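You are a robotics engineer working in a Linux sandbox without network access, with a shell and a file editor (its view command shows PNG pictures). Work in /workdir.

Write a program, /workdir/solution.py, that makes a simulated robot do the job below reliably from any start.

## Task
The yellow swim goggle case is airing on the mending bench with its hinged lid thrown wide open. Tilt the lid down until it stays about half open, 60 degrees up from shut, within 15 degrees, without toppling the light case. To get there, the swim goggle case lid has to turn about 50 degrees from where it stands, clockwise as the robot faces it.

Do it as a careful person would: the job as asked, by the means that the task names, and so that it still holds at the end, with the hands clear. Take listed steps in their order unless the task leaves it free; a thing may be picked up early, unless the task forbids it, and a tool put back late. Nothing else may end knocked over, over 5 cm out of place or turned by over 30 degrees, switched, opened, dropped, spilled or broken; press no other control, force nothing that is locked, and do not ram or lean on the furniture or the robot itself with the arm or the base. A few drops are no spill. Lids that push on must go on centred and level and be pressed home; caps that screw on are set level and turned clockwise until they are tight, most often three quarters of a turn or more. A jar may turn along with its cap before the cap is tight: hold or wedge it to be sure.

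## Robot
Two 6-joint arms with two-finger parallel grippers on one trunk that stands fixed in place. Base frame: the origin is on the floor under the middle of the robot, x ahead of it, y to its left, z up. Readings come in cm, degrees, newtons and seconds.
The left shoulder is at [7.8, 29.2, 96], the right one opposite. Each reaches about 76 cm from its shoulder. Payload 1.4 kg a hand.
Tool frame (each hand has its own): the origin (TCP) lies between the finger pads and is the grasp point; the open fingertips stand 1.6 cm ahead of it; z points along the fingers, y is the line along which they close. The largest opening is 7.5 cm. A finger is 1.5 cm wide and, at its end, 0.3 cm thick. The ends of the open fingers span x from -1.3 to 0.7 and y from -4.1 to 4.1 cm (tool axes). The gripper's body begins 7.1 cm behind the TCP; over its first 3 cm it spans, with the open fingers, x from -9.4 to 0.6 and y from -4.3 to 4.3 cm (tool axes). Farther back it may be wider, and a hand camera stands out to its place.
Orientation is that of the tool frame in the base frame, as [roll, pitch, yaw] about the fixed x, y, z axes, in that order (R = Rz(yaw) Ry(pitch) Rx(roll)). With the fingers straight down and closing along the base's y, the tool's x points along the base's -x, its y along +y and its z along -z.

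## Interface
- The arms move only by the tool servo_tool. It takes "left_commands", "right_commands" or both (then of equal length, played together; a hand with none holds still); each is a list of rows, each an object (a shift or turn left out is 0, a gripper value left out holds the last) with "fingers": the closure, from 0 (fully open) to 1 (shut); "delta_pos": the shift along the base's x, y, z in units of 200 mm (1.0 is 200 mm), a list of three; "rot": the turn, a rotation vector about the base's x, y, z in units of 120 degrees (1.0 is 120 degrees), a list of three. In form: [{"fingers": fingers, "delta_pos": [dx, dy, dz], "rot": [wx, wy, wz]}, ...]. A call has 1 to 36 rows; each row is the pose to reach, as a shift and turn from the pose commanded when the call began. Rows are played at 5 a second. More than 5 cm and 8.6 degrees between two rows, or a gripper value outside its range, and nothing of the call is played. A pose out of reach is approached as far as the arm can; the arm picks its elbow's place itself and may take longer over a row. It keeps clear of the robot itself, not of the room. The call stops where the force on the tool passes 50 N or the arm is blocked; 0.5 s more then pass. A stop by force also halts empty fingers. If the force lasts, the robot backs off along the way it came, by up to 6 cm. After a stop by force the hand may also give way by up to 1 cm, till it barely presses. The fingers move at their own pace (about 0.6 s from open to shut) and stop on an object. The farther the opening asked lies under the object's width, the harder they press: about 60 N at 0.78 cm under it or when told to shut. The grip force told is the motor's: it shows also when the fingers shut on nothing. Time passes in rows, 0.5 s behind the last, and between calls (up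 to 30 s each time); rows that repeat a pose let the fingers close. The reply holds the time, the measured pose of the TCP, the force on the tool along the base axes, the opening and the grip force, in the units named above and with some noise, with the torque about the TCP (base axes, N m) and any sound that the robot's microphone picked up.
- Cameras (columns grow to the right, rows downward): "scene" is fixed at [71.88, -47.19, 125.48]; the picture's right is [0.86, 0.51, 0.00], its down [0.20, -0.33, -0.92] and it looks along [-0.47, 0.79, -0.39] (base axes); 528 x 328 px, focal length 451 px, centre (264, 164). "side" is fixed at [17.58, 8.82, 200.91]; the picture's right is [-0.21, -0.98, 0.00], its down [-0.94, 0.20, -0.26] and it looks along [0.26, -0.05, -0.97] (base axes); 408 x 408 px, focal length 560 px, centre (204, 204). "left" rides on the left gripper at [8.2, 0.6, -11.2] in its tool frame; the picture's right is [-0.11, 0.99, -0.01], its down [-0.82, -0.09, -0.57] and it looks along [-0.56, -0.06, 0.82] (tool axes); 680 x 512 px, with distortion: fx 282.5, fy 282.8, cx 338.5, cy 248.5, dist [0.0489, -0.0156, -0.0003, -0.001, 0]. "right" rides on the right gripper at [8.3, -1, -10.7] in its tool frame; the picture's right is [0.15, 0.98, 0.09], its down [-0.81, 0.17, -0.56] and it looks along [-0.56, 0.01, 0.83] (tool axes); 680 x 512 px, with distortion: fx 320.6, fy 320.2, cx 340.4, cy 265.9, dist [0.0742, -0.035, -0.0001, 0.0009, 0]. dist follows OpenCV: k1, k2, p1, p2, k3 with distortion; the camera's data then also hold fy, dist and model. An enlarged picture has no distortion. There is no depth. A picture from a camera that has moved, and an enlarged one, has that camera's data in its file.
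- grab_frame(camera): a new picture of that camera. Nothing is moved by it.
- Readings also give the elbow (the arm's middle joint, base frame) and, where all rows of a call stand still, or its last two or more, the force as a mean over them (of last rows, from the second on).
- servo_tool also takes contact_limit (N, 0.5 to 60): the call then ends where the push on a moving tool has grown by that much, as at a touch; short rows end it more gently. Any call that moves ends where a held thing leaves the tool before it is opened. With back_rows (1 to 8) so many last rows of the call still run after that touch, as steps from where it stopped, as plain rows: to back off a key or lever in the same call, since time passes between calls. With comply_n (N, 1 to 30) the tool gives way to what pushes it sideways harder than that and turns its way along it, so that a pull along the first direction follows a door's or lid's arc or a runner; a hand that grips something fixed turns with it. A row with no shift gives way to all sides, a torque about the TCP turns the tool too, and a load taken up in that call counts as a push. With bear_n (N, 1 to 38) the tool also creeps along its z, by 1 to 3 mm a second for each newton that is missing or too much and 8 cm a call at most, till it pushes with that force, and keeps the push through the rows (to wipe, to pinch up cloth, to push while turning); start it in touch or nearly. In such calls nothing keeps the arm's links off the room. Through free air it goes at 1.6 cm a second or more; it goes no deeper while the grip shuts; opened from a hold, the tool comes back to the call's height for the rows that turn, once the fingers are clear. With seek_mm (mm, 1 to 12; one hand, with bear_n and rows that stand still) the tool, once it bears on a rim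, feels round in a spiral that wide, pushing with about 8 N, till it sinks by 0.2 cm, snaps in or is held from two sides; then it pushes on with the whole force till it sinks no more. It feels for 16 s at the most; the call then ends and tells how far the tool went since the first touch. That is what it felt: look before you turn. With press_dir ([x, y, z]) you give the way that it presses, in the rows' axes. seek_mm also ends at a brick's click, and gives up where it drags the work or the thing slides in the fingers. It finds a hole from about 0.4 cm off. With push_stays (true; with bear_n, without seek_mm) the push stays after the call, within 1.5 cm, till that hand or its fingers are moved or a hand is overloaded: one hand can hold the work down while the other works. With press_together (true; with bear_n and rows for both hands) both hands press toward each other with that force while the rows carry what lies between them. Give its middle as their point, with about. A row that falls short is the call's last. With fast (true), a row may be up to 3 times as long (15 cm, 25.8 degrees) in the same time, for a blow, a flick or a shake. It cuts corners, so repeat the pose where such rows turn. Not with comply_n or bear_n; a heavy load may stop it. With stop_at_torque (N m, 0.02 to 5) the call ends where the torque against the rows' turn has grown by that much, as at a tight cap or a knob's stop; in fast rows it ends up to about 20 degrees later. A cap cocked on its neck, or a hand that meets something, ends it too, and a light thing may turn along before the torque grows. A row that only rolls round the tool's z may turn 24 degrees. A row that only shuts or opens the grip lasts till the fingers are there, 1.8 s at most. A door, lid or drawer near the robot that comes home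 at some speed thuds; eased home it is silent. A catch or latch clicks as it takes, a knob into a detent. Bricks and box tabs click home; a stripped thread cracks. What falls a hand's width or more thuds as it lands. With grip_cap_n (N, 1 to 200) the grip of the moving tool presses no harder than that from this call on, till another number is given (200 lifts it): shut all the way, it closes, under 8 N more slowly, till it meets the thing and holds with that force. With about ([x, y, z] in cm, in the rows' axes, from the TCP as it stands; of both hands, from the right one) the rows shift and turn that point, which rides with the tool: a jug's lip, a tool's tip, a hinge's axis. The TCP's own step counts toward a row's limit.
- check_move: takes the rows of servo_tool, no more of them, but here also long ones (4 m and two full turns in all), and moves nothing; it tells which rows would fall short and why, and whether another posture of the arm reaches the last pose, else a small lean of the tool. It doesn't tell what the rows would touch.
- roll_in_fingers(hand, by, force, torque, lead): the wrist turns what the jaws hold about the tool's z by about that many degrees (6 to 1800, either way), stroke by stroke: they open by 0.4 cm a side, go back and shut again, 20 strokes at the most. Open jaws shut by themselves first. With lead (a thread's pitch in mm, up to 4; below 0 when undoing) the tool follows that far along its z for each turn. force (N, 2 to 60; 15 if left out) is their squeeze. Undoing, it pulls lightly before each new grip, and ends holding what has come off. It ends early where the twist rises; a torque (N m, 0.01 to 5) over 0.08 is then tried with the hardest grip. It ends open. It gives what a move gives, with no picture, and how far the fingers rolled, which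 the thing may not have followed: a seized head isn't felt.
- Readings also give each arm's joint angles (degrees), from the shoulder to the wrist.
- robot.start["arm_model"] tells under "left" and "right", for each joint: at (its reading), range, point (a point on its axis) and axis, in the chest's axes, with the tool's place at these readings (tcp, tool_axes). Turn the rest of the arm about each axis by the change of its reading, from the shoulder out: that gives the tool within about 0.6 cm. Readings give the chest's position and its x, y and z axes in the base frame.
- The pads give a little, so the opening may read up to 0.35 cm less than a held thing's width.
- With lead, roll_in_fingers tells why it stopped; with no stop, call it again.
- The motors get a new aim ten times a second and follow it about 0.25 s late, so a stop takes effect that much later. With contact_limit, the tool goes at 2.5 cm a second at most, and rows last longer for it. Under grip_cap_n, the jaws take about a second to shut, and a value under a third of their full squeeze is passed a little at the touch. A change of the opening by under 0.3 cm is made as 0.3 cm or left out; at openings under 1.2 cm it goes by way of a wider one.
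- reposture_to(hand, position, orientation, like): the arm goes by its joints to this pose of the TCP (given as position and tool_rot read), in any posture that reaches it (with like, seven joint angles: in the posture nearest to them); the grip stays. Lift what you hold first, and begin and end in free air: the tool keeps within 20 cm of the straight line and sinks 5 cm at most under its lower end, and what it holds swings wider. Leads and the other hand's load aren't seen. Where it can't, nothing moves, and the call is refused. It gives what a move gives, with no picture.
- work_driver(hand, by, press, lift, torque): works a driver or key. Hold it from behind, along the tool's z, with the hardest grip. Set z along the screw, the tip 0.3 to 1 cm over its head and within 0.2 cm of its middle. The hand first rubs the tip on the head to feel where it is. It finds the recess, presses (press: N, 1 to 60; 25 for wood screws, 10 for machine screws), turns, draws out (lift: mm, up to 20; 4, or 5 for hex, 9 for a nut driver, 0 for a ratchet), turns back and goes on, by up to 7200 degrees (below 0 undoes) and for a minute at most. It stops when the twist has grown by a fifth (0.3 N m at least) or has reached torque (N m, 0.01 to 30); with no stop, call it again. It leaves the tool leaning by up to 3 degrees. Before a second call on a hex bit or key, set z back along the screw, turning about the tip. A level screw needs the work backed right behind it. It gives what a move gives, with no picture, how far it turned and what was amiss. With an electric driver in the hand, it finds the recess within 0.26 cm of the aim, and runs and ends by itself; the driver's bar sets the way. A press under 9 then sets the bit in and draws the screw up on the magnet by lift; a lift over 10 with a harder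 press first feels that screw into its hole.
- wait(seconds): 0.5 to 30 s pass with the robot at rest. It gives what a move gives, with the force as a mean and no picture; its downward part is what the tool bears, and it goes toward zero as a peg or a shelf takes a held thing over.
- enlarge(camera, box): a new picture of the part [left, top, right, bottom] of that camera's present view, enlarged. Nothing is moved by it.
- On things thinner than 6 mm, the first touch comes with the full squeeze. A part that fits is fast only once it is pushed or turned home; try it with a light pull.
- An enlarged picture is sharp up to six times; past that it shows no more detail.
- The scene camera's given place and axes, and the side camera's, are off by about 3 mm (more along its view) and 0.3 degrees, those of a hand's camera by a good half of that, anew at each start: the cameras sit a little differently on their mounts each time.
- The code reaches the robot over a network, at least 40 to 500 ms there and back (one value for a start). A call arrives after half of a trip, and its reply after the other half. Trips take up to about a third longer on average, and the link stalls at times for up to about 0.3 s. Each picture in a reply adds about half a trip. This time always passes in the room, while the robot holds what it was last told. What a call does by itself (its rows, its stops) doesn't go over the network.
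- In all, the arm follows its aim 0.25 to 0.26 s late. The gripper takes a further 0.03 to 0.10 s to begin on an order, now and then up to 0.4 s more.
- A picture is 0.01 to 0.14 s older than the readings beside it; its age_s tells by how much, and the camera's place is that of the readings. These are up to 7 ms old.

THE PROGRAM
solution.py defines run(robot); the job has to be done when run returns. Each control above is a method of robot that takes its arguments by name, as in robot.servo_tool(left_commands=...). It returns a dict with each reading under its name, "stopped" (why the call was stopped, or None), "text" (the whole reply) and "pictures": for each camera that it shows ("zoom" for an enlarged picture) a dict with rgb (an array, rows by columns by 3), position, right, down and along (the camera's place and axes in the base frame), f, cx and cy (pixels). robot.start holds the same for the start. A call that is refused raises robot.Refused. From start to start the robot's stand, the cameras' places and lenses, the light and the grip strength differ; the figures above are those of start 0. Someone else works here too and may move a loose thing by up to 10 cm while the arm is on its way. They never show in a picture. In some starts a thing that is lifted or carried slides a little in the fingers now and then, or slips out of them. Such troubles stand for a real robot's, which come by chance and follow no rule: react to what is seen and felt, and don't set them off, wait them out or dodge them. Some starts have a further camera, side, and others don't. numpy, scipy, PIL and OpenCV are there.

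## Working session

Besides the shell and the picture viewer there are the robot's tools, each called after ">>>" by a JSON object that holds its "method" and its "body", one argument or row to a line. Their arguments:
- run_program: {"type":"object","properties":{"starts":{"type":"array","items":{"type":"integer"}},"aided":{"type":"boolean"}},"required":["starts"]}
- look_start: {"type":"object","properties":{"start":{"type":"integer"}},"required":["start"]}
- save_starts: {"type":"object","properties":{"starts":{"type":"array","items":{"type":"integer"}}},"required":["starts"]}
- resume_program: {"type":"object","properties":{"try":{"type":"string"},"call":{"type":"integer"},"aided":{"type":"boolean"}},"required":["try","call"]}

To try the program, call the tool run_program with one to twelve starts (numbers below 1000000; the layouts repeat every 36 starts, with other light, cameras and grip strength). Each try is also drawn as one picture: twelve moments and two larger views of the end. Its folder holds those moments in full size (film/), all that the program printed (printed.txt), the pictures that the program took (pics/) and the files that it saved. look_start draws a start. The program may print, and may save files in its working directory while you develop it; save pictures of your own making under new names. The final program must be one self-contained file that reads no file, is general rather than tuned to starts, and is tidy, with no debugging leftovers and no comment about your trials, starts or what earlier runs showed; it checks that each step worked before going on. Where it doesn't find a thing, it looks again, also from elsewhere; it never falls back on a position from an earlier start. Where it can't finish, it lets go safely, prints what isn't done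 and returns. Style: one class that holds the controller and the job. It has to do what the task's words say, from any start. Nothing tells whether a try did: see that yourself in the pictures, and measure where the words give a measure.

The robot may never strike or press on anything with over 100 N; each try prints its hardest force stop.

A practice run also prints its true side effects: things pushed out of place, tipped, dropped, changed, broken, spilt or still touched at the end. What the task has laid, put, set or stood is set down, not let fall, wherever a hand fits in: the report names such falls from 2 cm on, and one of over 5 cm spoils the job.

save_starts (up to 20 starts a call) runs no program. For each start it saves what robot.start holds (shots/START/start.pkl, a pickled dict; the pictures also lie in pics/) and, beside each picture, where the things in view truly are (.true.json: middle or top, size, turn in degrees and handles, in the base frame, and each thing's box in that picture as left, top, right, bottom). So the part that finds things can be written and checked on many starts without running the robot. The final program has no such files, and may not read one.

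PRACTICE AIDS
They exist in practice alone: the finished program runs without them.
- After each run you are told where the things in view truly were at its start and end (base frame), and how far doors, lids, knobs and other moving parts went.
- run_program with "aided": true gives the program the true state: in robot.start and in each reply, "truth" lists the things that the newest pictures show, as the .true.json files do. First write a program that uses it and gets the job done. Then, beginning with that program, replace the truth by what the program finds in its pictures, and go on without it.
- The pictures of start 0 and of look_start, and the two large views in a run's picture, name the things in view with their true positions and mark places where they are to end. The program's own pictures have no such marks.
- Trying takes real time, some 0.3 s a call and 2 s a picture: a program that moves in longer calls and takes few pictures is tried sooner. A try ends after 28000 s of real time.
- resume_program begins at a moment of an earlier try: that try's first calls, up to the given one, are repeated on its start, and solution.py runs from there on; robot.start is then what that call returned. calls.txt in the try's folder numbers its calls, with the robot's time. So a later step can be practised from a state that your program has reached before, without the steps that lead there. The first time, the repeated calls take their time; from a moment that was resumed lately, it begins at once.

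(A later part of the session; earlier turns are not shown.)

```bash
            holds = sorted(self.pinch_options(holder), key=lambda option: option.cost)[:25]
            pushes = sorted(self.push_options(pusher), key=lambda option: option.cost)[:120]
            pairs += [(push.cost + 50, None, push) for push in pushes]
            for hold, push in itertools.product(holds, pushes):
                crowding = self.crowding((hold.spheres[0][::2, None], hold.spheres[1]), push.spheres).max()
                pairs.append((hold.cost + push.cost + crowding, hold, push))
        cost, hold, push = min(pairs, key=lambda pair: pair[0], default=(np.inf, None, None))
        if cost >= 100:
            raise RuntimeError("no hand gets to the lid without touching something else")
        return hold, push

    def route(self, hand, goal):
        """Postures that lead to the goal clear of the things, the case and the other arm."""
        other = HANDS[hand == "left"]
        start, parked = self.joints(hand), self.spheres(other, self.joints(other))
        place, rot = (value[0] for value in self.forward(hand, goal)[:2])
        outward = unit((place - self.arms[hand].points[0]) * [1, 1, 0])
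        shifts = np.array(list(itertools.product((0, -5, -10, -16, -24), (-12, -6, 0, 6, 12), (2, 7, 14, 22))))
        places = place + shifts @ [outward, np.cross(UP, outward), UP]
        vias, reached = self.inverse(hand, places, np.tile(rot, (len(places), 1, 1)))
        routes = []
        for via in np.vstack([vias[reached], (start + goal) / 2]):
            for first in ((start + via) / 2, np.r_[via[0], start[1:4], via[4:]]):
                postures = np.array([start, first, via, goal])
                rows = np.vstack([np.linspace(a, b, 9)[1:] for a, b in zip(postures, postures[1:])])
                centres, radii = self.spheres(hand, rows, self.gap[hand])
                off_lid = (self.lid_distance(centres, self.case[LID]) - radii).min(-1)
                costs = (self.room_cost(centres, radii) + self.crowding((centres, radii), parked)
                         + shortfall(off_lid, min(off_lid[-1] - 0.3, 1.5), 5.0))
                length = np.linalg.norm(np.diff(centres[:, 0], axis=0), axis=1).sum()
                routes.append((costs.max() + 3 * costs.mean() + length / 100, postures))
        cost, postures = min(routes, key=lambda route: route[0])
        if cost >= 100:
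            raise RuntimeError(f"the {hand} hand has no clear way to the case")
        return postures

    # ------------------------------------------------------------------- the job

    def check_place(self, planned):
        if (np.linalg.norm(self.case[:2] - planned[:2]) > 2.0 or abs(self.case[FRONT] - planned[FRONT]) > 12):
            raise RuntimeError("the case has moved")

    def approach(self, option, gap, planned):
        """Brings a hand to its waiting place, looking at the case on the way."""
        hand = option.hand
        self.gap[hand] = gap
        postures = self.route(hand, option.posture)
        self.trail[hand] = [postures[0]]
        for leg, pace in ((postures[1:3], 3.0), (postures[3:], 1.5)):
            self.swing({hand: leg}, pace)
            self.trail[hand] += list(leg)
            self.track(moved=[hand])
            self.check_place(planned)

    def hold_case(self, option):
        """Pinches the wall of the case."""
        hand = option.hand
        rot, points = self.pinch_way(hand, *option.setting)
        self.settle(hand, points[1], rot)
        self.exits[hand] = PINCH_GAP, points[:1] - points[1]
        before = self.case
        self.track()
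        self.check_place(before)
        rot, points = self.pinch_way(hand, *option.setting)
        if np.linalg.norm(self.pose(hand)[0] - points[1]) > 0.35:
            self.settle(hand, points[1], rot)
        self.exits[hand] = PINCH_GAP, points[1::-1] - points[2]
        self.settle(hand, points[2], rot)
        self.set_gap(hand, 0.0)
        self.track()
        place, rot = self.pose(hand)
        origin, axes = self.case_frame(self.case)
        tip = (place + rot @ FINGER[0, :3] - origin) @ axes
        if tip[2] > 0 or abs(self.wall_distance(tip)) > 0.8 or self.state[hand + "_gripper_width"] > 1.2:
            raise RuntimeError("the fingers did not get hold of the case's wall")

    def tilt_lid(self, option):
        """Pushes the lid along its arc in shortening steps, measuring it after each."""
        hand, offset, before = option.hand, option.setting[-1], self.case
        rot = self.push_way(hand, *option.setting)[0]
        self.settle(hand, self.push_point(rot, offset, self.case[LID], 1.2), rot, within=0.3)
        self.track()
        aim, lag = self.case[LID], 0.0
        for _ in range(8):
            self.check_place(before)
            angle = self.case[LID]
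            if angle < GOAL + 4:
                return
            target = GOAL + (1 if angle < GOAL + 16 else 0.4 * (angle - GOAL))
            arc = np.linspace(aim, min(target - lag, aim - 2), 6)
            aim = arc[-1]
            points = [self.push_point(rot, offset, a) for a in arc]
            away = self.lid_frame(self.case, min(target, 90))[1][:, 2]
            self.exits[hand] = 0.0, np.array([1.5 * away, 2.5 * away - 2.5 * rot[:, 2]])
            self.glide(hand, points[1:], rot, pace=0.25)
            self.track(lid=target)
            lag = np.clip(self.case[LID] - aim, -15, 25)
        raise RuntimeError("the lid did not follow the fingers")

    def attempt(self):
        self.survey()
        hold, push = self.plan()
        planned = self.case
        if hold:
            self.approach(hold, PINCH_GAP, planned)
        self.approach(push, 0.0, planned)
        if hold:
            self.hold_case(hold)
        self.tilt_lid(push)

    def guarded(self, step):
        """Runs a step and tells whether it worked."""
        try:
            step()
        except (RuntimeError, self.robot.Refused) as trouble:
            print(f"Trouble: {trouble}.")
            return False
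        return True

    def run(self):
        self.guarded(self.raise_hands)
        for attempts_left in range(4, -1, -1):
            if not self.guarded(self.find_case):
                print("Not done: the lid's angle could not be set and checked.")
                return
            if self.case[LID] < GOAL + 0.6 * TOLERANCE or not attempts_left:
                break
            self.guarded(self.attempt)
            while self.exits or self.trail:
                self.guarded(self.withdraw)
        verdict = "Done" if abs(self.case[LID] - GOAL) <= TOLERANCE else "Not done"
        print(f"{verdict}: the lid stands {self.case[LID]:.0f} degrees open; {GOAL:.0f} were asked for.")


def run(robot):
    LidTilter(robot).run()
EOF
cat > dev/debug.py <<'EOF'


import pickle, time
np.set_printoptions(precision=2, suppress=True, linewidth=200)
class Dbg(LidTilter):
    n=0
    def log(self,*a):
        print(*a,file=open('log.txt','a'))
    def tru(self):
        T=self.state.get('truth') or []
        l=[t for t in T if t['name']=='swim goggle case lid']; c=[t for t in T if t['name']=='swim goggle case']
        s=''
        if l: a=l[0]['axis']; s+=f"TRUE lid {l[0]['now']} front {np.degrees(np.arctan2(a[0],-a[1])):.0f} "
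        if c: s+=f"{c[0]['centre'][:2]} {c[0]['foot_top_z']} tilt {c[0]['tilt']}"
        return s
    def play(self,tracks):
        try: super().play(tracks)
        finally:
            ex=[l for l in self.state['text'].split('\n') if not l.startswith(('left_','right_','chest','t:')) and 'allow a turn' not in l and 'grip' not in l]
            for h in tracks: self.log('  move',self.state['t'],h,len(tracks[h][0]),self.pose(h)[0],'miss',self.pose(h)[0]-tracks[h][0][-1],'F',self.state[h+'_ft_force'],'w',self.state[h+'_gripper_width'],ex or '',self.tru())
    def adopt(self,fits):
        ok=super().adopt(fits); b=max(fits,key=lambda f:f.agreement); self.n+=1
        self.log('FIT',self.n,ok,round(b.agreement,2),b.case,{v.name:(len(v.miss),round(float(np.mean(np.exp(-(v.miss/.15)**2))),2)) for v in b.views},self.tru())
        self.log('      bias',[np.r_[v.bias[:3],np.degrees(v.bias[3:])].round(1) for v in b.views if v.name in HANDS])
        ims=[]
        for v in b.views:
            im=v.rgb[...,::-1].copy()
            for part in self.case_parts(b.case): cv2.polylines(im,[np.round(cv2.convexHull((self.project(v,part)[0]-.5).astype(np.float32))*16).astype(np.int32)],True,(255,0,0),1,cv2.LINE_AA,4)
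            for q in v.edge: cv2.circle(im,(int(q[0]),int(q[1])),1,(0,0,255),-1)
            ims.append(cv2.resize(im,(round(im.shape[1]*330/im.shape[0]),330),interpolation=cv2.INTER_AREA))
        cv2.imwrite(f'fit{self.n:02d}.jpg',np.hstack(ims))
        return ok
    def survey(self):
        super().survey()
        d={k:v for k,v in vars(self).items() if k not in('robot',)}
        pickle.dump(d,open(f'survey{self.n:02d}.pkl','wb'))
    def plan(self):
        t=time.process_time(); hold,push=super().plan()
        self.log('PLAN',[(o.hand,o.setting,round(float(o.cost),2),o.posture.round()) for o in (hold,push) if o],round(time.process_time()-t,1))
        return hold,push
    def guarded(self,step):
        def f():
            try: step()
            except Exception as e: self.log('TROUBLE',repr(e)); raise
        return super().guarded(f)
def run(robot):
    d=Dbg(robot)
    if NOSIDE: d.cameras.pop('side',None)
    d.run()
NOSIDE=False
EOF
cat dev/main.py dev/debug.py > solution.py
cat > dev/off.py <<'EOF'
import sys,time
from main import *
from data import *
from mont import mont
np.set_printoptions(precision=2, suppress=True, linewidth=200)
class Fake:
    Refused=KeyError
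    def __init__(s,n): s.start=start(n); s.d=look(n)
    def servo_tool(s,**k): return s.d['state']
    def grab_frame(s,camera): return {'pictures':{camera:s.d['full'][camera]}}
    def enlarge(s,camera,box): return {'pictures':{'zoom':s.d[s.mode][camera]}}
def hmimg(j,T,label=''):
    origin,dist=j.free; h=(dist==0).sum(-1)
    im=np.zeros((75,111),np.uint8); im[:len(h)]=(h*8)[:75]
    im=cv2.applyColorMap(cv2.resize(im,None,fx=4,fy=4,interpolation=0),cv2.COLORMAP_JET)
    for o in T:
        if o.get('size',[0,0,0])[2]>2:
            q=(int((o['centre'][1]+55.5)*4),int((o['centre'][0]-14.5)*4)); cv2.circle(im,q,int(o['size'][0]*2),(255,255,255),1); cv2.putText(im,str(round(o['size'][2])),(q[0]+12,q[1]),0,.4,(255,255,255))
    cv2.putText(im,label,(5,20),0,.6,(255,255,255))
    return im
def drawopt(im,o,col):
    for c,r in zip(o.spheres[0][-1],o.spheres[1]): cv2.circle(im,(int((c[1]+55.5)*4),int((c[0]-14.5)*4)),int(r*4),col,1)
if __name__=='__main__':
  ims=[]
  for s in S:
    r=Fake(s); j=LidTilter(r)
    if len(sys.argv)>1: j.cameras.pop('side')
    r.mode='zoom'; t0=time.time(); j.find_case(); t=tcase(r.d['truth']); b=j.bias; j.bias={k:0*v for k,v in b.items()}; C=j.candidates(); j.bias=b
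    print(s,j.case[:5]-t[:5],j.case[5:],round(j.foot()[2]-(t[2]-t[7]),2),[((p-t[:3]).round(),len(a)) for p,a in C],round(time.time()-t0,1))
    r.mode='wide'; j.survey(); im=hmimg(j,r.d['truth'],str(s)); ims.append(im)
    try:
        t0=time.time(); hold,push=j.plan()
        print('    ',round(t[3]),[(o.hand,o.setting,round(float(o.cost),2)) for o in (hold,push) if o],round(time.time()-t0,1))
        for o,col in ((hold,(0,255,0)),(push,(255,0,255))):
            if o: drawopt(im,o,col); j.route(o.hand,o.posture)
    except RuntimeError as e: print('    ',e)
  mont(ims,'m.jpg',340,4)
EOF
cd dev; time python3 off.py
```

```text
0 [-0.06  0.27 -0.02  0.28  0.27] [4.94 1.79 0.77 0.52] -0.31 [(array([-1.,  2., -0.]), 4), (array([  7., -28.,  23.]), 2)] 1.1
     -51 [('left', (0, 30, 0, 0.0), 0.07)] 2.1
1 [-0.12 -0.39 -0.05 -0.25  1.46] [5.72 1.79 0.75 0.51] -0.25 [(array([-1., -2.,  0.]), 4), (array([ -6., -10.,  -2.]), 3), (array([-19., -15.,  16.]), 2)] 1.1
     49 [('right', (-60, 30, 0, 1.0), 1.44)] 1.3
3 [ 0.54 -0.15 -0.46 -0.12  1.38] [6.02 1.78 0.75 0.51] -0.68 [(array([-2.,  1., -0.]), 4), (array([-4.,  3., 11.]), 3), (array([-15., -10.,  10.]), 2)] 1.1
     -37 [('left', (0, 30, 0, 0.0), 0.11)] 1.7
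4 [-0.28  0.47  0.69 -0.3   0.37] [5.67 1.78 0.77 0.52] 0.45 [(array([-1., -1.,  0.]), 4), (array([-18., -14.,  21.]), 2)] 1.1
     34 [('right', (0, 30, 0, 0.0), 0.07)] 1.7
6 [-0.21  0.05  0.9  -0.25  1.59] [5.6  1.77 0.74 0.51] 0.78 [(array([-2., -2.,  1.]), 4), (array([-14., -27.,  10.]), 3), (array([-15., -16.,  17.]), 2)] 1.0
     38 [('right', (-15, 30, 0, 0.0), 0.13)] 1.6
7 [-0.05 -0.03  0.36  0.19  1.01] [5.6  1.76 0.75 0.51] 0.16 [(array([-1., -1.,  1.]), 4), (array([-12., -20.,  24.]), 2), (array([-20., -21.,  18.]), 2)] 1.0
     49 [('left', (45, 20, -50, 1.0), 0.88)] 1.6
8 [ 0.23  0.47 -0.23  0.14  1.48] [5.52 1.77 0.75 0.51] -0.49 [(array([-2.,  1., -1.]), 4), (array([-9., -4., 21.]), 2)] 1.0
     -22 [('left', (0, 30, 0, 0.0), 0.07)] 1.3
10 [-0.11  0.24  0.65 -0.08  1.12] [5.74 1.8  0.77 0.52] 0.41 [(array([-1., -1., -0.]), 4), (array([-3.,  4.,  8.]), 4), (array([ 16., -54.,  15.]), 2)] 1.0
     31 [('right', (0, 30, 0, 0.0), 0.07)] 1.7
11 [-0.54  0.08  0.91 -0.77  0.88] [5.8  1.78 0.74 0.51] 0.79 [(array([-2., -1.,  1.]), 4), (array([ 1.,  7., -1.]), 3), (array([-14., -28.,  10.]), 2)] 1.0
     20 [('left', (15, 30, 0, 0.0), 0.14)] 1.3
12 [-0.27 -0.01  0.08 -0.33 -0.17] [4.85 1.77 0.75 0.51] -0.05 [(array([-1.,  1., -0.]), 4), (array([-5.,  8.,  9.]), 4), (array([-11.,   1.,  22.]), 2)] 1.0
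     -39 [('left', (0, 30, 0, 0.0), 0.13)] 2.8
15 [-0.05 -0.02 -0.9   0.41  0.45] [4.98 1.79 0.75 0.52] -1.01 [(array([-1.,  1., -1.]), 4), (array([-15., -23.,  13.]), 2)] 1.0
     -42 [('left', (0, 30, 0, 0.0), 0.07)] 2.8
19 [ 0.29 -0.08 -0.31  0.08  0.66] [5.2  1.78 0.76 0.49] -0.54 [(array([-1., -0., -1.]), 4), (array([11.,  9., -6.]), 3), (array([ 5., 16., -1.]), 3)] 1.0
     0 [('right', (0, 30, 0, 0.0), 0.07)] 2.7
real	0m41.446s
user	0m41.126s
sys	0m0.386s
```

```bash
cd /workdir && cat dev/main.py
```

```text
"""Tilts the lid of the yellow swim goggle case down to half open.

The case is light, so one hand pinches its wall while the shut fingers of the other
push the lid round its hinge. A model of the case is fitted to its yellow outline in
all cameras; that gives the place of the case, the angle of the lid and the true pose
of each hand. Lengths are in cm and angles in degrees.
"""
import itertools
from types import SimpleNamespace

import cv2
import numpy as np
from scipy import ndimage
from scipy.spatial.transform import Rotation
from scipy.stats import siegelslopes

GOAL, TOLERANCE = 60.0, 15.0
HANDS = ("left", "right")
UP = np.array([0.0, 0.0, 1.0])

# State of the case: middle of its rim, heading of its front, angle of the lid, width,
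# and length, height and lid depth as shares of the width.
X, Y, Z, FRONT, LID, WIDTH, LENGTH, HEIGHT, DEPTH = range(9)
USUAL_SHAPE = [5.4, 1.79, 0.75, 0.51]
CORNER, FOOT_ROUND, LID_ROUND = 0.427, 0.2, 0.32
TAB = np.array([0.115, 0.43, 0.08])
WALL = 0.25
SHEEN = 0.08  # glossy edges look pale, so the yellow ends this far inside the outline

# The hand as spheres (x, y, z, radius) in the tool frame.
FINGER = np.array([
    [-0.3, 0.0, 1.1, 0.5], [-1.0, 0.0, 0.3, 0.6], [0.1, 0.0, 0.3, 0.6], [-2.1, 0.1, -1.2, 0.9],
    [-0.2, 0.1, -1.2, 0.9], [-3.7, 0.4, -3.2, 1.3], [-0.6, 0.3, -3.0, 1.3],
    [-6.3, 1.5, -5.4, 1.6], [-3.4, 1.5, -5.4, 1.6], [-0.8, 1.2, -5.6, 1.5]])
BODY = np.array(
    [[x, y, -8.3, 1.5] for x in (-0.8, -4.4, -8.0) for y in (-3.5, 3.5)]
    + [[-4.4, 0.0, -9.5, 4.0], [-8.6, 0.0, -10.5, 2.0], [-4.4, 0.0, -13.0, 3.2],
       [-4.4, 0.0, -16.6, 3.5]])
JOINTS = [0, 1, 3, 4, 5, 6]
FULL_GAP, PINCH_GAP, PINCH_FORCE, PINCH_DEPTH = 7.5, 2.0, 7.0, 0.9
LOOK_POSTURES = np.array([
    [22.0, -35, 95, 65, 90, -100], [0.0, -35, 95, 65, 90, -100], [20.0, -25, 85, 82, 90, 0]])


def unit(v):
    return v / np.linalg.norm(v, axis=-1, keepdims=True)


def turn(axes, angles):
    return Rotation.from_euler(axes, angles, degrees=True).as_matrix()


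def shortfall(room, least, wanted):
    """Cost of having less room than wanted; over 100 where it is less than the least."""
    return (np.maximum(wanted - room, 0) / (wanted - least)) ** 2 + 100.0 * (room < least)


class LidTilter:
    """The controller and the job. A step that fails raises RuntimeError."""

    def __init__(self, robot):
        self.robot = robot
        self.state = robot.start
        self.cameras = dict(robot.start["pictures"])
        self.arms = {hand: self.arm_model(hand) for hand in HANDS}
        self.bias = {name: np.zeros(6) for name in self.cameras}
        self.gap = {hand: 0.0 for hand in HANDS}
        self.trail = {}
        self.exits = {}
        self.case = None
        self.free = None

    # ---------------------------------------------------------------- kinematics

    def arm_model(self, hand):
        model = self.state["arm_model"][hand]
        chest, origin = np.array(self.state["chest axes"]), np.array(self.state["chest position"])
        place, rot = self.read_pose(hand)
        camera = self.cameras[hand]
        return SimpleNamespace(
            at=np.array(model["at"])[JOINTS], limits=np.array(model["range"])[JOINTS].T,
            points=np.array(model["point"])[JOINTS] @ chest + origin,
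            axes=unit(np.array(model["axis"])[JOINTS] @ chest),
            tcp=np.array(model["tcp"]) @ chest + origin, rot=rot,
            eye=(camera["position"] - place) @ rot,
            eye_axes=np.array([camera[k] for k in ("right", "down", "along")]) @ rot)

    def read_pose(self, hand):
        return np.array(self.state[hand + "_position"]), turn("xyz", self.state[hand + "_tool_rot"])

    def pose(self, hand):
        """The pose of the tool, corrected by what its camera last showed."""
        place, rot = self.read_pose(hand)
        bias = self.bias[hand]
        return place + bias[:3], Rotation.from_rotvec(bias[3:]).as_matrix() @ rot

    def joints(self, hand):
        return np.array(self.state[hand + "_joint angles"])[JOINTS]

    def forward(self, hand, q):
        """Tool places, tool rotations, joint points and joint axes for rows of joint angles."""
        arm, q = self.arms[hand], np.atleast_2d(q)
        rot, shift = np.tile(np.eye(3), (len(q), 1, 1)), np.zeros((len(q), 3))
        points, axes = [], []
        for point, axis, angle in zip(arm.points, arm.axes, np.radians(q - arm.at).T):
            points.append(rot @ point + shift)
            axes.append(rot @ axis)
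            rot = rot @ Rotation.from_rotvec(np.outer(angle, axis)).as_matrix()
            shift = points[-1] - rot @ point
        return rot @ arm.tcp + shift, rot @ arm.rot, np.stack(points, 1), np.stack(axes, 1)

    def inverse(self, hand, places, rots):
        """Elbow-up joint angles for rows of poses, and which of them are reached."""
        low, high = self.arms[hand].limits + [[5.0], [-5.0]]
        low[2] = 24.0
        q = np.tile([25.0, 30, 85, 0, 90, 0], (len(places), 1))
        for _ in range(25):
            place, rot, points, axes = self.forward(hand, q)
            twist = Rotation.from_matrix(rots @ rot.transpose(0, 2, 1)).as_rotvec()
            error = np.hstack([places - place, 20 * twist])
            jac = np.concatenate([np.cross(axes, place[:, None] - points), 20 * axes], 2)
            step = np.linalg.solve(jac @ jac.transpose(0, 2, 1) + 0.5 * np.eye(6), jac @ error[..., None])
            q = np.clip(q + np.clip(np.degrees(step[..., 0]), -15, 15), low, high)
        return q, np.linalg.norm(error, axis=1) < 0.1

    @staticmethod
    def finger_spheres(gap):
        finger = FINGER + [0, gap / 2, 0, 0]
        return np.vstack([finger, finger * [1, -1, 1, 1]])

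    def spheres(self, hand, q, gap=PINCH_GAP):
        """Centres and radii of spheres that cover hand, camera, wrist and forearm."""
        eye = self.arms[hand].eye
        stalk = [[share * eye[0], share * eye[1], eye[2] - 0.4, radius]
                 for share, radius in ((0.1, 1.2), (0.4, 1.2), (0.7, 1.2), (1.03, 1.8))]
        local = np.vstack([self.finger_spheres(gap), stalk, BODY])
        place, rot, points, _ = self.forward(hand, q)
        centres = place[:, None] + local[:, :3] @ rot.transpose(0, 2, 1)
        links = [centres[:, -1] + 1.35 * (points[:, 4] - centres[:, -1])]
        links += list(np.linspace(points[:, 3], points[:, 2], 6))
        return np.concatenate([centres, np.stack(links, 1)], 1), np.r_[local[:, 3], [4.0] * len(links)]

    # -------------------------------------------------------------------- motion

    def play(self, tracks):
        """Plays (places, rotations) for each hand; the first pose is where the hand stands."""
        count = max(len(places) for places, _ in tracks.values())
        for first in range(0, count - 1, 36):
            commands = {}
            for hand, (places, rots) in tracks.items():
                base, *rows = np.minimum(np.arange(first, min(first + 37, count)), len(places) - 1)
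                commands[hand + "_commands"] = [{
                    "fingers": 1 - self.gap[hand] / FULL_GAP,
                    "delta_pos": ((places[row] - places[base]) / 20).tolist(),
                    "rot": (Rotation.from_matrix(rots[row] @ rots[base].T).as_rotvec(True) / 120).tolist(),
                } for row in rows]
            self.state = self.robot.servo_tool(grip_cap_n=PINCH_FORCE, **commands)
            if self.state["stopped"]:
                raise RuntimeError(f"a move was stopped ({self.state['stopped']})")

    def swing(self, routes, pace=3.0):
        """Takes each hand through its list of postures."""
        tracks = {}
        for hand, postures in routes.items():
            rows = [self.joints(hand)]
            for posture in postures:
                places, rots = self.forward(hand, np.linspace(rows[-1], posture, 21))[:2]
                shift = np.linalg.norm(np.diff(places, axis=0), axis=1).max()
                angle = Rotation.from_matrix(rots[1:] @ rots[:-1].transpose(0, 2, 1)).magnitude().max()
                count = int(20 * max(shift / pace, np.degrees(angle) / 7.5)) + 1
                rows += list(np.linspace(rows[-1], posture, count + 1)[1:])
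            tracks[hand] = self.forward(hand, np.array(rows))[:2]
        self.play(tracks)

    def glide(self, hand, points, rot=None, pace=0.5):
        """Takes the tool through points on straight lines, turning to rot on the way."""
        place, now = self.pose(hand)
        twist = np.zeros(3) if rot is None else Rotation.from_matrix(rot @ now.T).as_rotvec()
        least = int(np.degrees(np.linalg.norm(twist)) / 3 / len(points))
        places = [place]
        for point in points:
            count = max(int(np.linalg.norm(point - places[-1]) / pace), least) + 1
            places += list(np.linspace(places[-1], point, count + 1)[1:])
        rots = Rotation.from_rotvec(np.linspace(0 * twist, twist, len(places))).as_matrix() @ now
        self.play({hand: (np.array(places), rots)})

    def settle(self, hand, point, rot, within=0.2):
        """Goes to a pose and takes up what the soft joints leave over."""
        for _ in range(3):
            self.glide(hand, [point], rot)
            miss = np.linalg.norm(self.pose(hand)[0] - point)
            if miss < within:
                return
            if miss > 2.0:
                break
        if miss > 1.0:
            raise RuntimeError(f"the {hand} hand did not get to its place")

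    def set_gap(self, hand, gap):
        self.gap[hand] = gap
        place, rot = self.pose(hand)
        self.play({hand: (np.tile(place, (6, 1)), np.tile(rot, (6, 1, 1)))})

    def raise_hands(self):
        """Draws both hands back from the bench's edge and lifts them."""
        routes = {}
        for hand in HANDS:
            q = self.joints(hand)
            routes[hand] = np.array([[q[0], -12, 100, 80, 90, q[5]], [q[0] / 2, -35, 100, 65, 90, 0]])
        self.swing(routes, pace=4.0)

    def withdraw(self):
        """Lets go of the case and takes the hands back the way they came."""
        for hand in reversed(list(self.exits)):
            gap, shifts = self.exits.pop(hand)
            if gap != self.gap[hand]:
                self.set_gap(hand, gap)
            self.glide(hand, self.pose(hand)[0] + shifts)
        for hand in reversed(list(self.trail)):
            self.swing({hand: self.trail.pop(hand)[::-1]})

    # --------------------------------------------------------- shape of the case

    @staticmethod
    def case_frame(case):
        """Origin and axes (front, left, up) at the middle of the rim."""
        return case[:3], turn("z", case[FRONT])

    @staticmethod
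    def lid_frame(case, angle):
        """Origin and axes (to the tab, left, out of its top) at the middle of the lid's rim."""
        flat, tilted = turn("z", case[FRONT]), turn("ZY", [case[FRONT], -angle])
        return case[:3] + (tilted[:, 0] - flat[:, 0]) * case[WIDTH] / 2, tilted

    @staticmethod
    def shell(length, depth, rounding):
        """Corner points of a rounded shell of unit width with its rim at z = 0."""
        angles = np.radians(np.add.outer([0, 90, 180, 270], np.linspace(0, 90, 7))).ravel()
        hubs = np.repeat([[1, 1], [-1, 1], [-1, -1], [1, -1]], 7, 0) * (np.array([0.5, length / 2]) - CORNER)
        spokes = np.c_[np.cos(angles), np.sin(angles)]
        levels = [(0.0, 0.0)] + [(rounding * (1 - np.cos(a)), depth - rounding * (1 - np.sin(a)))
                                 for a in np.radians([0, 30, 60, 90])]
        return np.vstack([np.c_[hubs + (CORNER - inset) * spokes, np.full(len(hubs), z)]
                          for inset, z in levels])

    def case_parts(self, case):
        """Corner points of the three convex parts: body, lid and tab."""
        origin, axes = self.case_frame(case)
        lid_origin, lid_axes = self.lid_frame(case, case[LID])
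        body = self.shell(case[LENGTH], case[HEIGHT], FOOT_ROUND) * [1, 1, -1]
        lid = self.shell(case[LENGTH], case[DEPTH], LID_ROUND)
        tab = np.array(list(itertools.product((0, 1), (-0.5, 0.5), (0, 1)))) * TAB + [0.5, 0, 0]
        return [origin + case[WIDTH] * body @ axes.T] + [
            lid_origin + case[WIDTH] * part @ lid_axes.T for part in (lid, tab)]

    def wall_distance(self, local):
        """How far points in the frame of a rim lie outside its outline."""
        width = self.case[WIDTH]
        over = abs(local[..., :2]) - width * (np.array([0.5, self.case[LENGTH] / 2]) - CORNER)
        return np.linalg.norm(np.maximum(over, 0), axis=-1) - CORNER * width

    def lid_distance(self, points, angle):
        origin, axes = self.lid_frame(self.case, angle)
        local, width = (points - origin) @ axes, self.case[WIDTH]
        side, rise, rounding = self.wall_distance(local), local[..., 2], LID_ROUND * width
        dome = np.hypot(np.maximum(side + rounding, 0),
                        np.maximum(rise - self.case[DEPTH] * width + rounding, 0)) - rounding
        shell = np.where(rise < 0, np.hypot(np.maximum(side, 0), rise), dome)
        over = abs(local - width * np.array([0.5 + TAB[0] / 2, 0, TAB[2] / 2])) - width * TAB / 2
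        return np.minimum(shell, np.linalg.norm(np.maximum(over, 0), axis=-1))

    def foot(self):
        return self.case[:3] - UP * self.case[HEIGHT] * self.case[WIDTH]

    # ------------------------------------------------------------------- cameras

    def make_view(self, name, picture):
        eye = np.array(picture["position"], float)
        return SimpleNamespace(
            name=name, rgb=picture["rgb"], f=picture["f"], centre=np.array([picture["cx"], picture["cy"]]),
            size=np.array(picture["rgb"].shape[1::-1]), eye=eye,
            axes=np.array([picture[k] for k in ("right", "down", "along")]),
            pivot=self.read_pose(name)[0] if name in HANDS else eye, bias=self.bias[name].copy())

    @staticmethod
    def view_pose(view):
        rot = Rotation.from_rotvec(view.bias[3:]).as_matrix()
        return view.pivot + view.bias[:3] + rot @ (view.eye - view.pivot), view.axes @ rot.T

    def project(self, view, points):
        """Pixels and depths of points."""
        eye, axes = self.view_pose(view)
        local = (points - eye) @ axes.T
        return local[..., :2] / np.maximum(local[..., 2:], 0.5) * view.f + view.centre, local[..., 2]

    def ray(self, view, pixel):
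        return unit(np.r_[(pixel - view.centre) / view.f, 1] @ self.view_pose(view)[1])

    def sample(self, view, image, points):
        """The image's values at points, and which of the points are in view."""
        pixels, depth = self.project(view, points)
        inside = (pixels >= 0).all(-1) & (pixels < view.size).all(-1) & (depth > 1)
        pixels = np.clip(pixels, 0, view.size - 1).astype(int)
        return image[pixels[..., 1], pixels[..., 0]], inside

    def frame(self, name):
        return self.make_view(name, self.robot.grab_frame(camera=name)["pictures"][name])

    def close_up(self, name, point, radius):
< truncated lines 311-515 >
..., 3)

    def known(self, view):
        """Mask of what the case and the arms cover."""
        mask = np.zeros(view.rgb.shape[:2], np.uint8)
        for part in self.case_parts(self.case):
            cv2.fillConvexPoly(mask, cv2.convexHull(self.project(view, part)[0].astype(np.int32)), 1)
        for hand in HANDS:
            centres, radii = self.spheres(hand, self.joints(hand), self.gap[hand])
            own = SimpleNamespace(**{**vars(view), "bias": np.zeros(6)}) if view.name == hand else view
            for pixel, depth, radius in zip(*self.project(own, centres[0]), radii):
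                if depth > radius + 2:
                    radius += 0.3 if view.name == hand else 1.5
                    cv2.circle(mask, tuple(int(v) for v in pixel), int(radius * view.f / depth), 1, -1)
        return mask > 0

    def survey(self):
        """Maps the things on the bench: they are where no camera sees through to bare wood."""
        foot = self.foot()
        origin = np.array([15.0, -55.0, foot[2]])
        grid = origin + np.moveaxis(np.indices((int(foot[0]) + 2, 111, 30)), 0, -1)
        eyes, bare, seen = [], [], []
        for name in self.cameras:
            view = self.close_up(name, foot, 26) if name in HANDS else self.frame(name)
            mask = view and self.wood(view)
            if mask is None:
                continue
            eyes.append(self.view_pose(view)[0])
            margin = 1 + 2 * round(0.6 * view.f / np.linalg.norm(foot - eyes[-1]))
            on_wood, inside = self.sample(view, ndimage.minimum_filter(mask, margin), grid)
            covered = self.sample(view, ndimage.maximum_filter(self.known(view), 2 * margin), grid)[0]
            bare.append(on_wood & inside)
            seen.append(inside & (on_wood | ~covered))
        top = ndimage.binary_opening((sum(bare) > 0.6 * sum(seen))[..., 0], np.ones((3, 3))) if eyes else None
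        xs, ys = grid[:, 0, 0, 0], grid[0, :, 0, 1]
        if top is None or (near := top.any(0) & (abs(ys - foot[1]) < 20)).sum() < 8:
            raise RuntimeError("the bench top was not made out")
        slope, edge = siegelslopes(xs[top.argmax(0)][near], ys[near])
        evidence = np.full(grid.shape[:3], 0.05)
        for eye, on_wood, inside in zip(eyes, bare, seen):
            behind = eye + (grid - eye) * (eye[2] - foot[2]) / np.maximum(eye[2] - grid[..., 2:], 0.1)
            inward = behind[..., 0] - edge - slope * behind[..., 1]
            wood_due = inside & (inward > 1) & (inward < 38) & (abs(behind[..., 1]) < 55)
            evidence += np.where(on_wood, -1.7, wood_due)
        total = np.cumsum(np.clip(evidence, -1.5, 2), -1)
        heights = np.where(total.max(-1) > 3, total.argmax(-1) + 1, 0)
        heights[xs[:, None] < edge + slope * ys + 1.5] = 0
        ground = np.vstack(self.case_parts(self.case))[:, 1::-1] - origin[1::-1]
        own = cv2.fillConvexPoly(np.zeros(heights.shape, np.uint8), cv2.convexHull(ground.round().astype(np.int32)), 1)
        heights[ndimage.binary_dilation(own, iterations=2)] = 0
        self.heights = ndimage.grey_opening(heights, (2, 2))
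        solid = np.arange(45) < self.heights[..., None]
        self.free = origin, ndimage.distance_transform_edt(~solid) if solid.any() else np.full(solid.shape, 99.0)

    # ------------------------------------------------------------------ planning

    def room_cost(self, centres, radii):
        """Cost of each row of spheres for its nearness to the bench and the things on it."""
        origin, distances = self.free
        room = ndimage.map_coordinates(distances, np.moveaxis(centres - origin, -1, 0), order=1, mode="nearest")
        above = centres[..., 2] - origin[2]
        return shortfall((room - radii).min(-1), 0.5, 5.0) * 2 + shortfall((above - radii).min(-1), 0.6, 2.2)

    @staticmethod
    def crowding(first, second):
        """Cost of two arms' spheres for their nearness to each other."""
        between = np.linalg.norm(first[0][..., :, None, :] - second[0][..., None, :, :], axis=-1)
        return shortfall((between - first[1][:, None] - second[1]).min((-1, -2)), 1.5, 5.0)

    def pinch_way(self, hand, heading, dip):
        """Rotation and points (waiting, over the rim, on the wall) for pinching the front
        corner on the hand's side, where the wall runs along the fingers."""
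        side = 1 if hand == "left" else -1
        origin, axes = self.case_frame(self.case)
        width, angle = self.case[WIDTH], np.radians(min(heading, 90))
        wall = (width * (np.array([0.5, self.case[LENGTH] / 2]) - CORNER)
                + (CORNER * width - WALL / 2) * np.array([np.sin(angle), np.cos(angle)]))
        rot = turn("ZY", [self.case[FRONT] - side * heading, 90 + dip])
        ahead = unit(rot[:, 2] * [1, 1, 0])
        place = origin + axes @ [wall[0], side * wall[1], -PINCH_DEPTH] + 0.7 * ahead - rot @ FINGER[0, :3]
        return rot, np.array([place + 4 * UP - 3 * ahead, place + 2.1 * UP - 0.8 * ahead, place])

    def push_point(self, rot, offset, angle, gap=0.0):
        """The tool's place when its shut fingers stand gap off the lid's top."""
        origin, axes = self.lid_frame(self.case, angle)
        width, fingers = self.case[WIDTH], self.finger_spheres(0.0)
        place = origin + axes @ [0.12 * width, offset, self.case[DEPTH] * width + 2] - rot @ FINGER[0, :3]
        for _ in range(3):
            room = self.lid_distance(place + fingers[:, :3] @ rot.T, angle) - fingers[:, 3]
            place = place - axes[:, 2] * room.min()
        return place + gap * axes[:, 2]

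    def push_way(self, hand, heading, dip, roll, offset):
        """Rotation and points (waiting, first touch, halfway, end) for pushing the lid."""
        side = 1 if hand == "left" else -1
        rot = turn("ZYZ", [self.case[FRONT] - side * heading, 90 + dip, roll])
        points = [self.push_point(rot, offset, angle) for angle in np.linspace(self.case[LID], GOAL - 5, 3)]
        back = unit(self.case_frame(self.case)[1][:, 0] + rot[:, 2] * [1, 1, 0])
        return rot, np.array([points[0] - 3.5 * back + 1.5 * UP] + points)

    def options(self, hand, way, settings, gap):
        """The reachable ones of a hand's settings, with their spheres and their costs."""
        rots, points = (np.array(column) for column in zip(*(way(hand, *setting) for setting in settings)))
        count = points.shape[1]
        q, reached = self.inverse(hand, points.reshape(-1, 3), np.repeat(rots, count, 0))
        centres, radii = self.spheres(hand, q, gap)
        costs = self.room_cost(centres, radii) + shortfall(q[:, 2], 20, 45)
        return [SimpleNamespace(hand=hand, setting=setting, posture=q[k * count], cost=costs[rows].max(),
                                spheres=(centres[rows], radii))
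                for k, setting in enumerate(settings)
                if reached[rows := slice(k * count, (k + 1) * count)].all()]

    def pinch_options(self, hand):
        settings = list(itertools.product(range(20, 101, 8), (28, 31, 34, 38, 44, 52, 60)))
        options = self.options(hand, self.pinch_way, settings, PINCH_GAP)
        for option in options:
            centres, radii = option.spheres
            room = min((self.lid_distance(centres, angle) - radii).min()
                       for angle in np.linspace(self.case[LID], GOAL - 3, 5))
            option.cost += 2 * shortfall(room, 0.0, 1.2) + 0.2 * ((option.setting[0] - 62) / 30) ** 2
        return options

    def push_options(self, hand):
        settings = list(itertools.product(range(-60, 76, 15), (10, 20, 30, 40), (-50, 0, 50), (-1.0, 0.0, 1.0)))
        options = self.options(hand, self.push_way, settings, 0.0)
        for option in options:
            centres, radii = option.spheres
            beyond = 2 * len(FINGER)
            room = (self.lid_distance(centres[1, beyond:], self.case[LID]) - radii[beyond:]).min()
            awkward = (np.array(option.setting) - [0, 22, 0, 0]) / [60, 30, 120, 3]
            option.cost += shortfall(room, 0.5, 2.0) + (awkward ** 2).sum()
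        return options

    def plan(self):
        """The best pair of a holding and a pushing hand; no holder where none fits in."""
        pairs = []
        for holder, pusher in itertools.permutations(HANDS):
            holds = sorted(self.pinch_options(holder), key=lambda option: option.cost)[:25]
            pushes = sorted(self.push_options(pusher), key=lambda option: option.cost)[:120]
            pairs += [(push.cost + 50, None, push) for push in pushes]
            for hold, push in itertools.product(holds, pushes):
                crowding = self.crowding((hold.spheres[0][::2, None], hold.spheres[1]), push.spheres).max()
                pairs.append((hold.cost + push.cost + crowding, hold, push))
        cost, hold, push = min(pairs, key=lambda pair: pair[0], default=(np.inf, None, None))
        if cost >= 100:
            raise RuntimeError("no hand gets to the lid without touching something else")
        return hold, push

    def route(self, hand, goal):
        """Postures that lead to the goal clear of the things, the case and the other arm."""
        other = HANDS[hand == "left"]
        start, parked = self.joints(hand), self.spheres(other, self.joints(other))
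        place, rot = (value[0] for value in self.forward(hand, goal)[:2])
        outward = unit((place - self.arms[hand].points[0]) * [1, 1, 0])
        shifts = np.array(list(itertools.product((0, -5, -10, -16, -24), (-12, -6, 0, 6, 12), (2, 7, 14, 22))))
        places = place + shifts @ [outward, np.cross(UP, outward), UP]
        vias, reached = self.inverse(hand, places, np.tile(rot, (len(places), 1, 1)))
        routes = []
        for via in np.vstack([vias[reached], (start + goal) / 2]):
            for first in ((start + via) / 2, np.r_[via[0], start[1:4], via[4:]]):
                postures = np.array([start, first, via, goal])
                rows = np.vstack([np.linspace(a, b, 9)[1:] for a, b in zip(postures, postures[1:])])
                centres, radii = self.spheres(hand, rows, self.gap[hand])
                off_lid = (self.lid_distance(centres, self.case[LID]) - radii).min(-1)
                costs = (self.room_cost(centres, radii) + self.crowding((centres, radii), parked)
                         + shortfall(off_lid, min(off_lid[-1] - 0.3, 1.5), 5.0))
                length = np.linalg.norm(np.diff(centres[:, 0], axis=0), axis=1).sum()
                routes.append((costs.max() + 3 * costs.mean() + length / 100, postures))
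        cost, postures = min(routes, key=lambda route: route[0])
        if cost >= 100:
            raise RuntimeError(f"the {hand} hand has no clear way to the case")
        return postures

    # ------------------------------------------------------------------- the job

    def check_place(self, planned):
        if (np.linalg.norm(self.case[:2] - planned[:2]) > 2.0 or abs(self.case[FRONT] - planned[FRONT]) > 12):
            raise RuntimeError("the case has moved")

    def approach(self, option, gap, planned):
        """Brings a hand to its waiting place, looking at the case on the way."""
        hand = option.hand
        self.gap[hand] = gap
        postures = self.route(hand, option.posture)
        self.trail[hand] = [postures[0]]
        for leg, pace in ((postures[1:3], 3.0), (postures[3:], 1.5)):
            self.swing({hand: leg}, pace)
            self.trail[hand] += list(leg)
            self.track(moved=[hand])
            self.check_place(planned)

    def hold_case(self, option):
        """Pinches the wall of the case."""
        hand = option.hand
        rot, points = self.pinch_way(hand, *option.setting)
        self.settle(hand, points[1], rot)
        self.exits[hand] = PINCH_GAP, points[:1] - points[1]
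        before = self.case
        self.track()
        self.check_place(before)
        rot, points = self.pinch_way(hand, *option.setting)
        if np.linalg.norm(self.pose(hand)[0] - points[1]) > 0.35:
            self.settle(hand, points[1], rot)
        self.exits[hand] = PINCH_GAP, points[1::-1] - points[2]
        self.settle(hand, points[2], rot)
        self.set_gap(hand, 0.0)
        self.track()
        place, rot = self.pose(hand)
        origin, axes = self.case_frame(self.case)
        tip = (place + rot @ FINGER[0, :3] - origin) @ axes
        if tip[2] > 0 or abs(self.wall_distance(tip)) > 0.8 or self.state[hand + "_gripper_width"] > 1.2:
            raise RuntimeError("the fingers did not get hold of the case's wall")

    def tilt_lid(self, option):
        """Pushes the lid along its arc in shortening steps, measuring it after each."""
        hand, offset, before = option.hand, option.setting[-1], self.case
        rot = self.push_way(hand, *option.setting)[0]
        self.settle(hand, self.push_point(rot, offset, self.case[LID], 1.2), rot, within=0.3)
        self.track()
        aim, lag = self.case[LID], 0.0
        for _ in range(8):
            self.check_place(before)
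            angle = self.case[LID]
            if angle < GOAL + 4:
                return
            target = GOAL + (1 if angle < GOAL + 16 else 0.4 * (angle - GOAL))
            arc = np.linspace(aim, min(target - lag, aim - 2), 6)
            aim = arc[-1]
            points = [self.push_point(rot, offset, a) for a in arc]
            away = self.lid_frame(self.case, min(target, 90))[1][:, 2]
            self.exits[hand] = 0.0, np.array([1.5 * away, 2.5 * away - 2.5 * rot[:, 2]])
            self.glide(hand, points[1:], rot, pace=0.25)
            self.track(lid=target)
            lag = np.clip(self.case[LID] - aim, -15, 25)
        raise RuntimeError("the lid did not follow the fingers")

    def attempt(self):
        self.survey()
        hold, push = self.plan()
        planned = self.case
        if hold:
            self.approach(hold, PINCH_GAP, planned)
        self.approach(push, 0.0, planned)
        if hold:
            self.hold_case(hold)
        self.tilt_lid(push)

    def guarded(self, step):
        """Runs a step and tells whether it worked."""
        try:
            step()
        except (RuntimeError, self.robot.Refused) as trouble:
            print(f"Trouble: {trouble}.")
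            return False
        return True

    def run(self):
        self.guarded(self.raise_hands)
        for attempts_left in range(4, -1, -1):
            if not self.guarded(self.find_case):
                print("Not done: the lid's angle could not be set and checked.")
                return
            if self.case[LID] < GOAL + 0.6 * TOLERANCE or not attempts_left:
                break
            self.guarded(self.attempt)
            while self.exits or self.trail:
                self.guarded(self.withdraw)
        verdict = "Done" if abs(self.case[LID] - GOAL) <= TOLERANCE else "Not done"
        print(f"{verdict}: the lid stands {self.case[LID]:.0f} degrees open; {GOAL:.0f} were asked for.")


def run(robot):
    LidTilter(robot).run()
```

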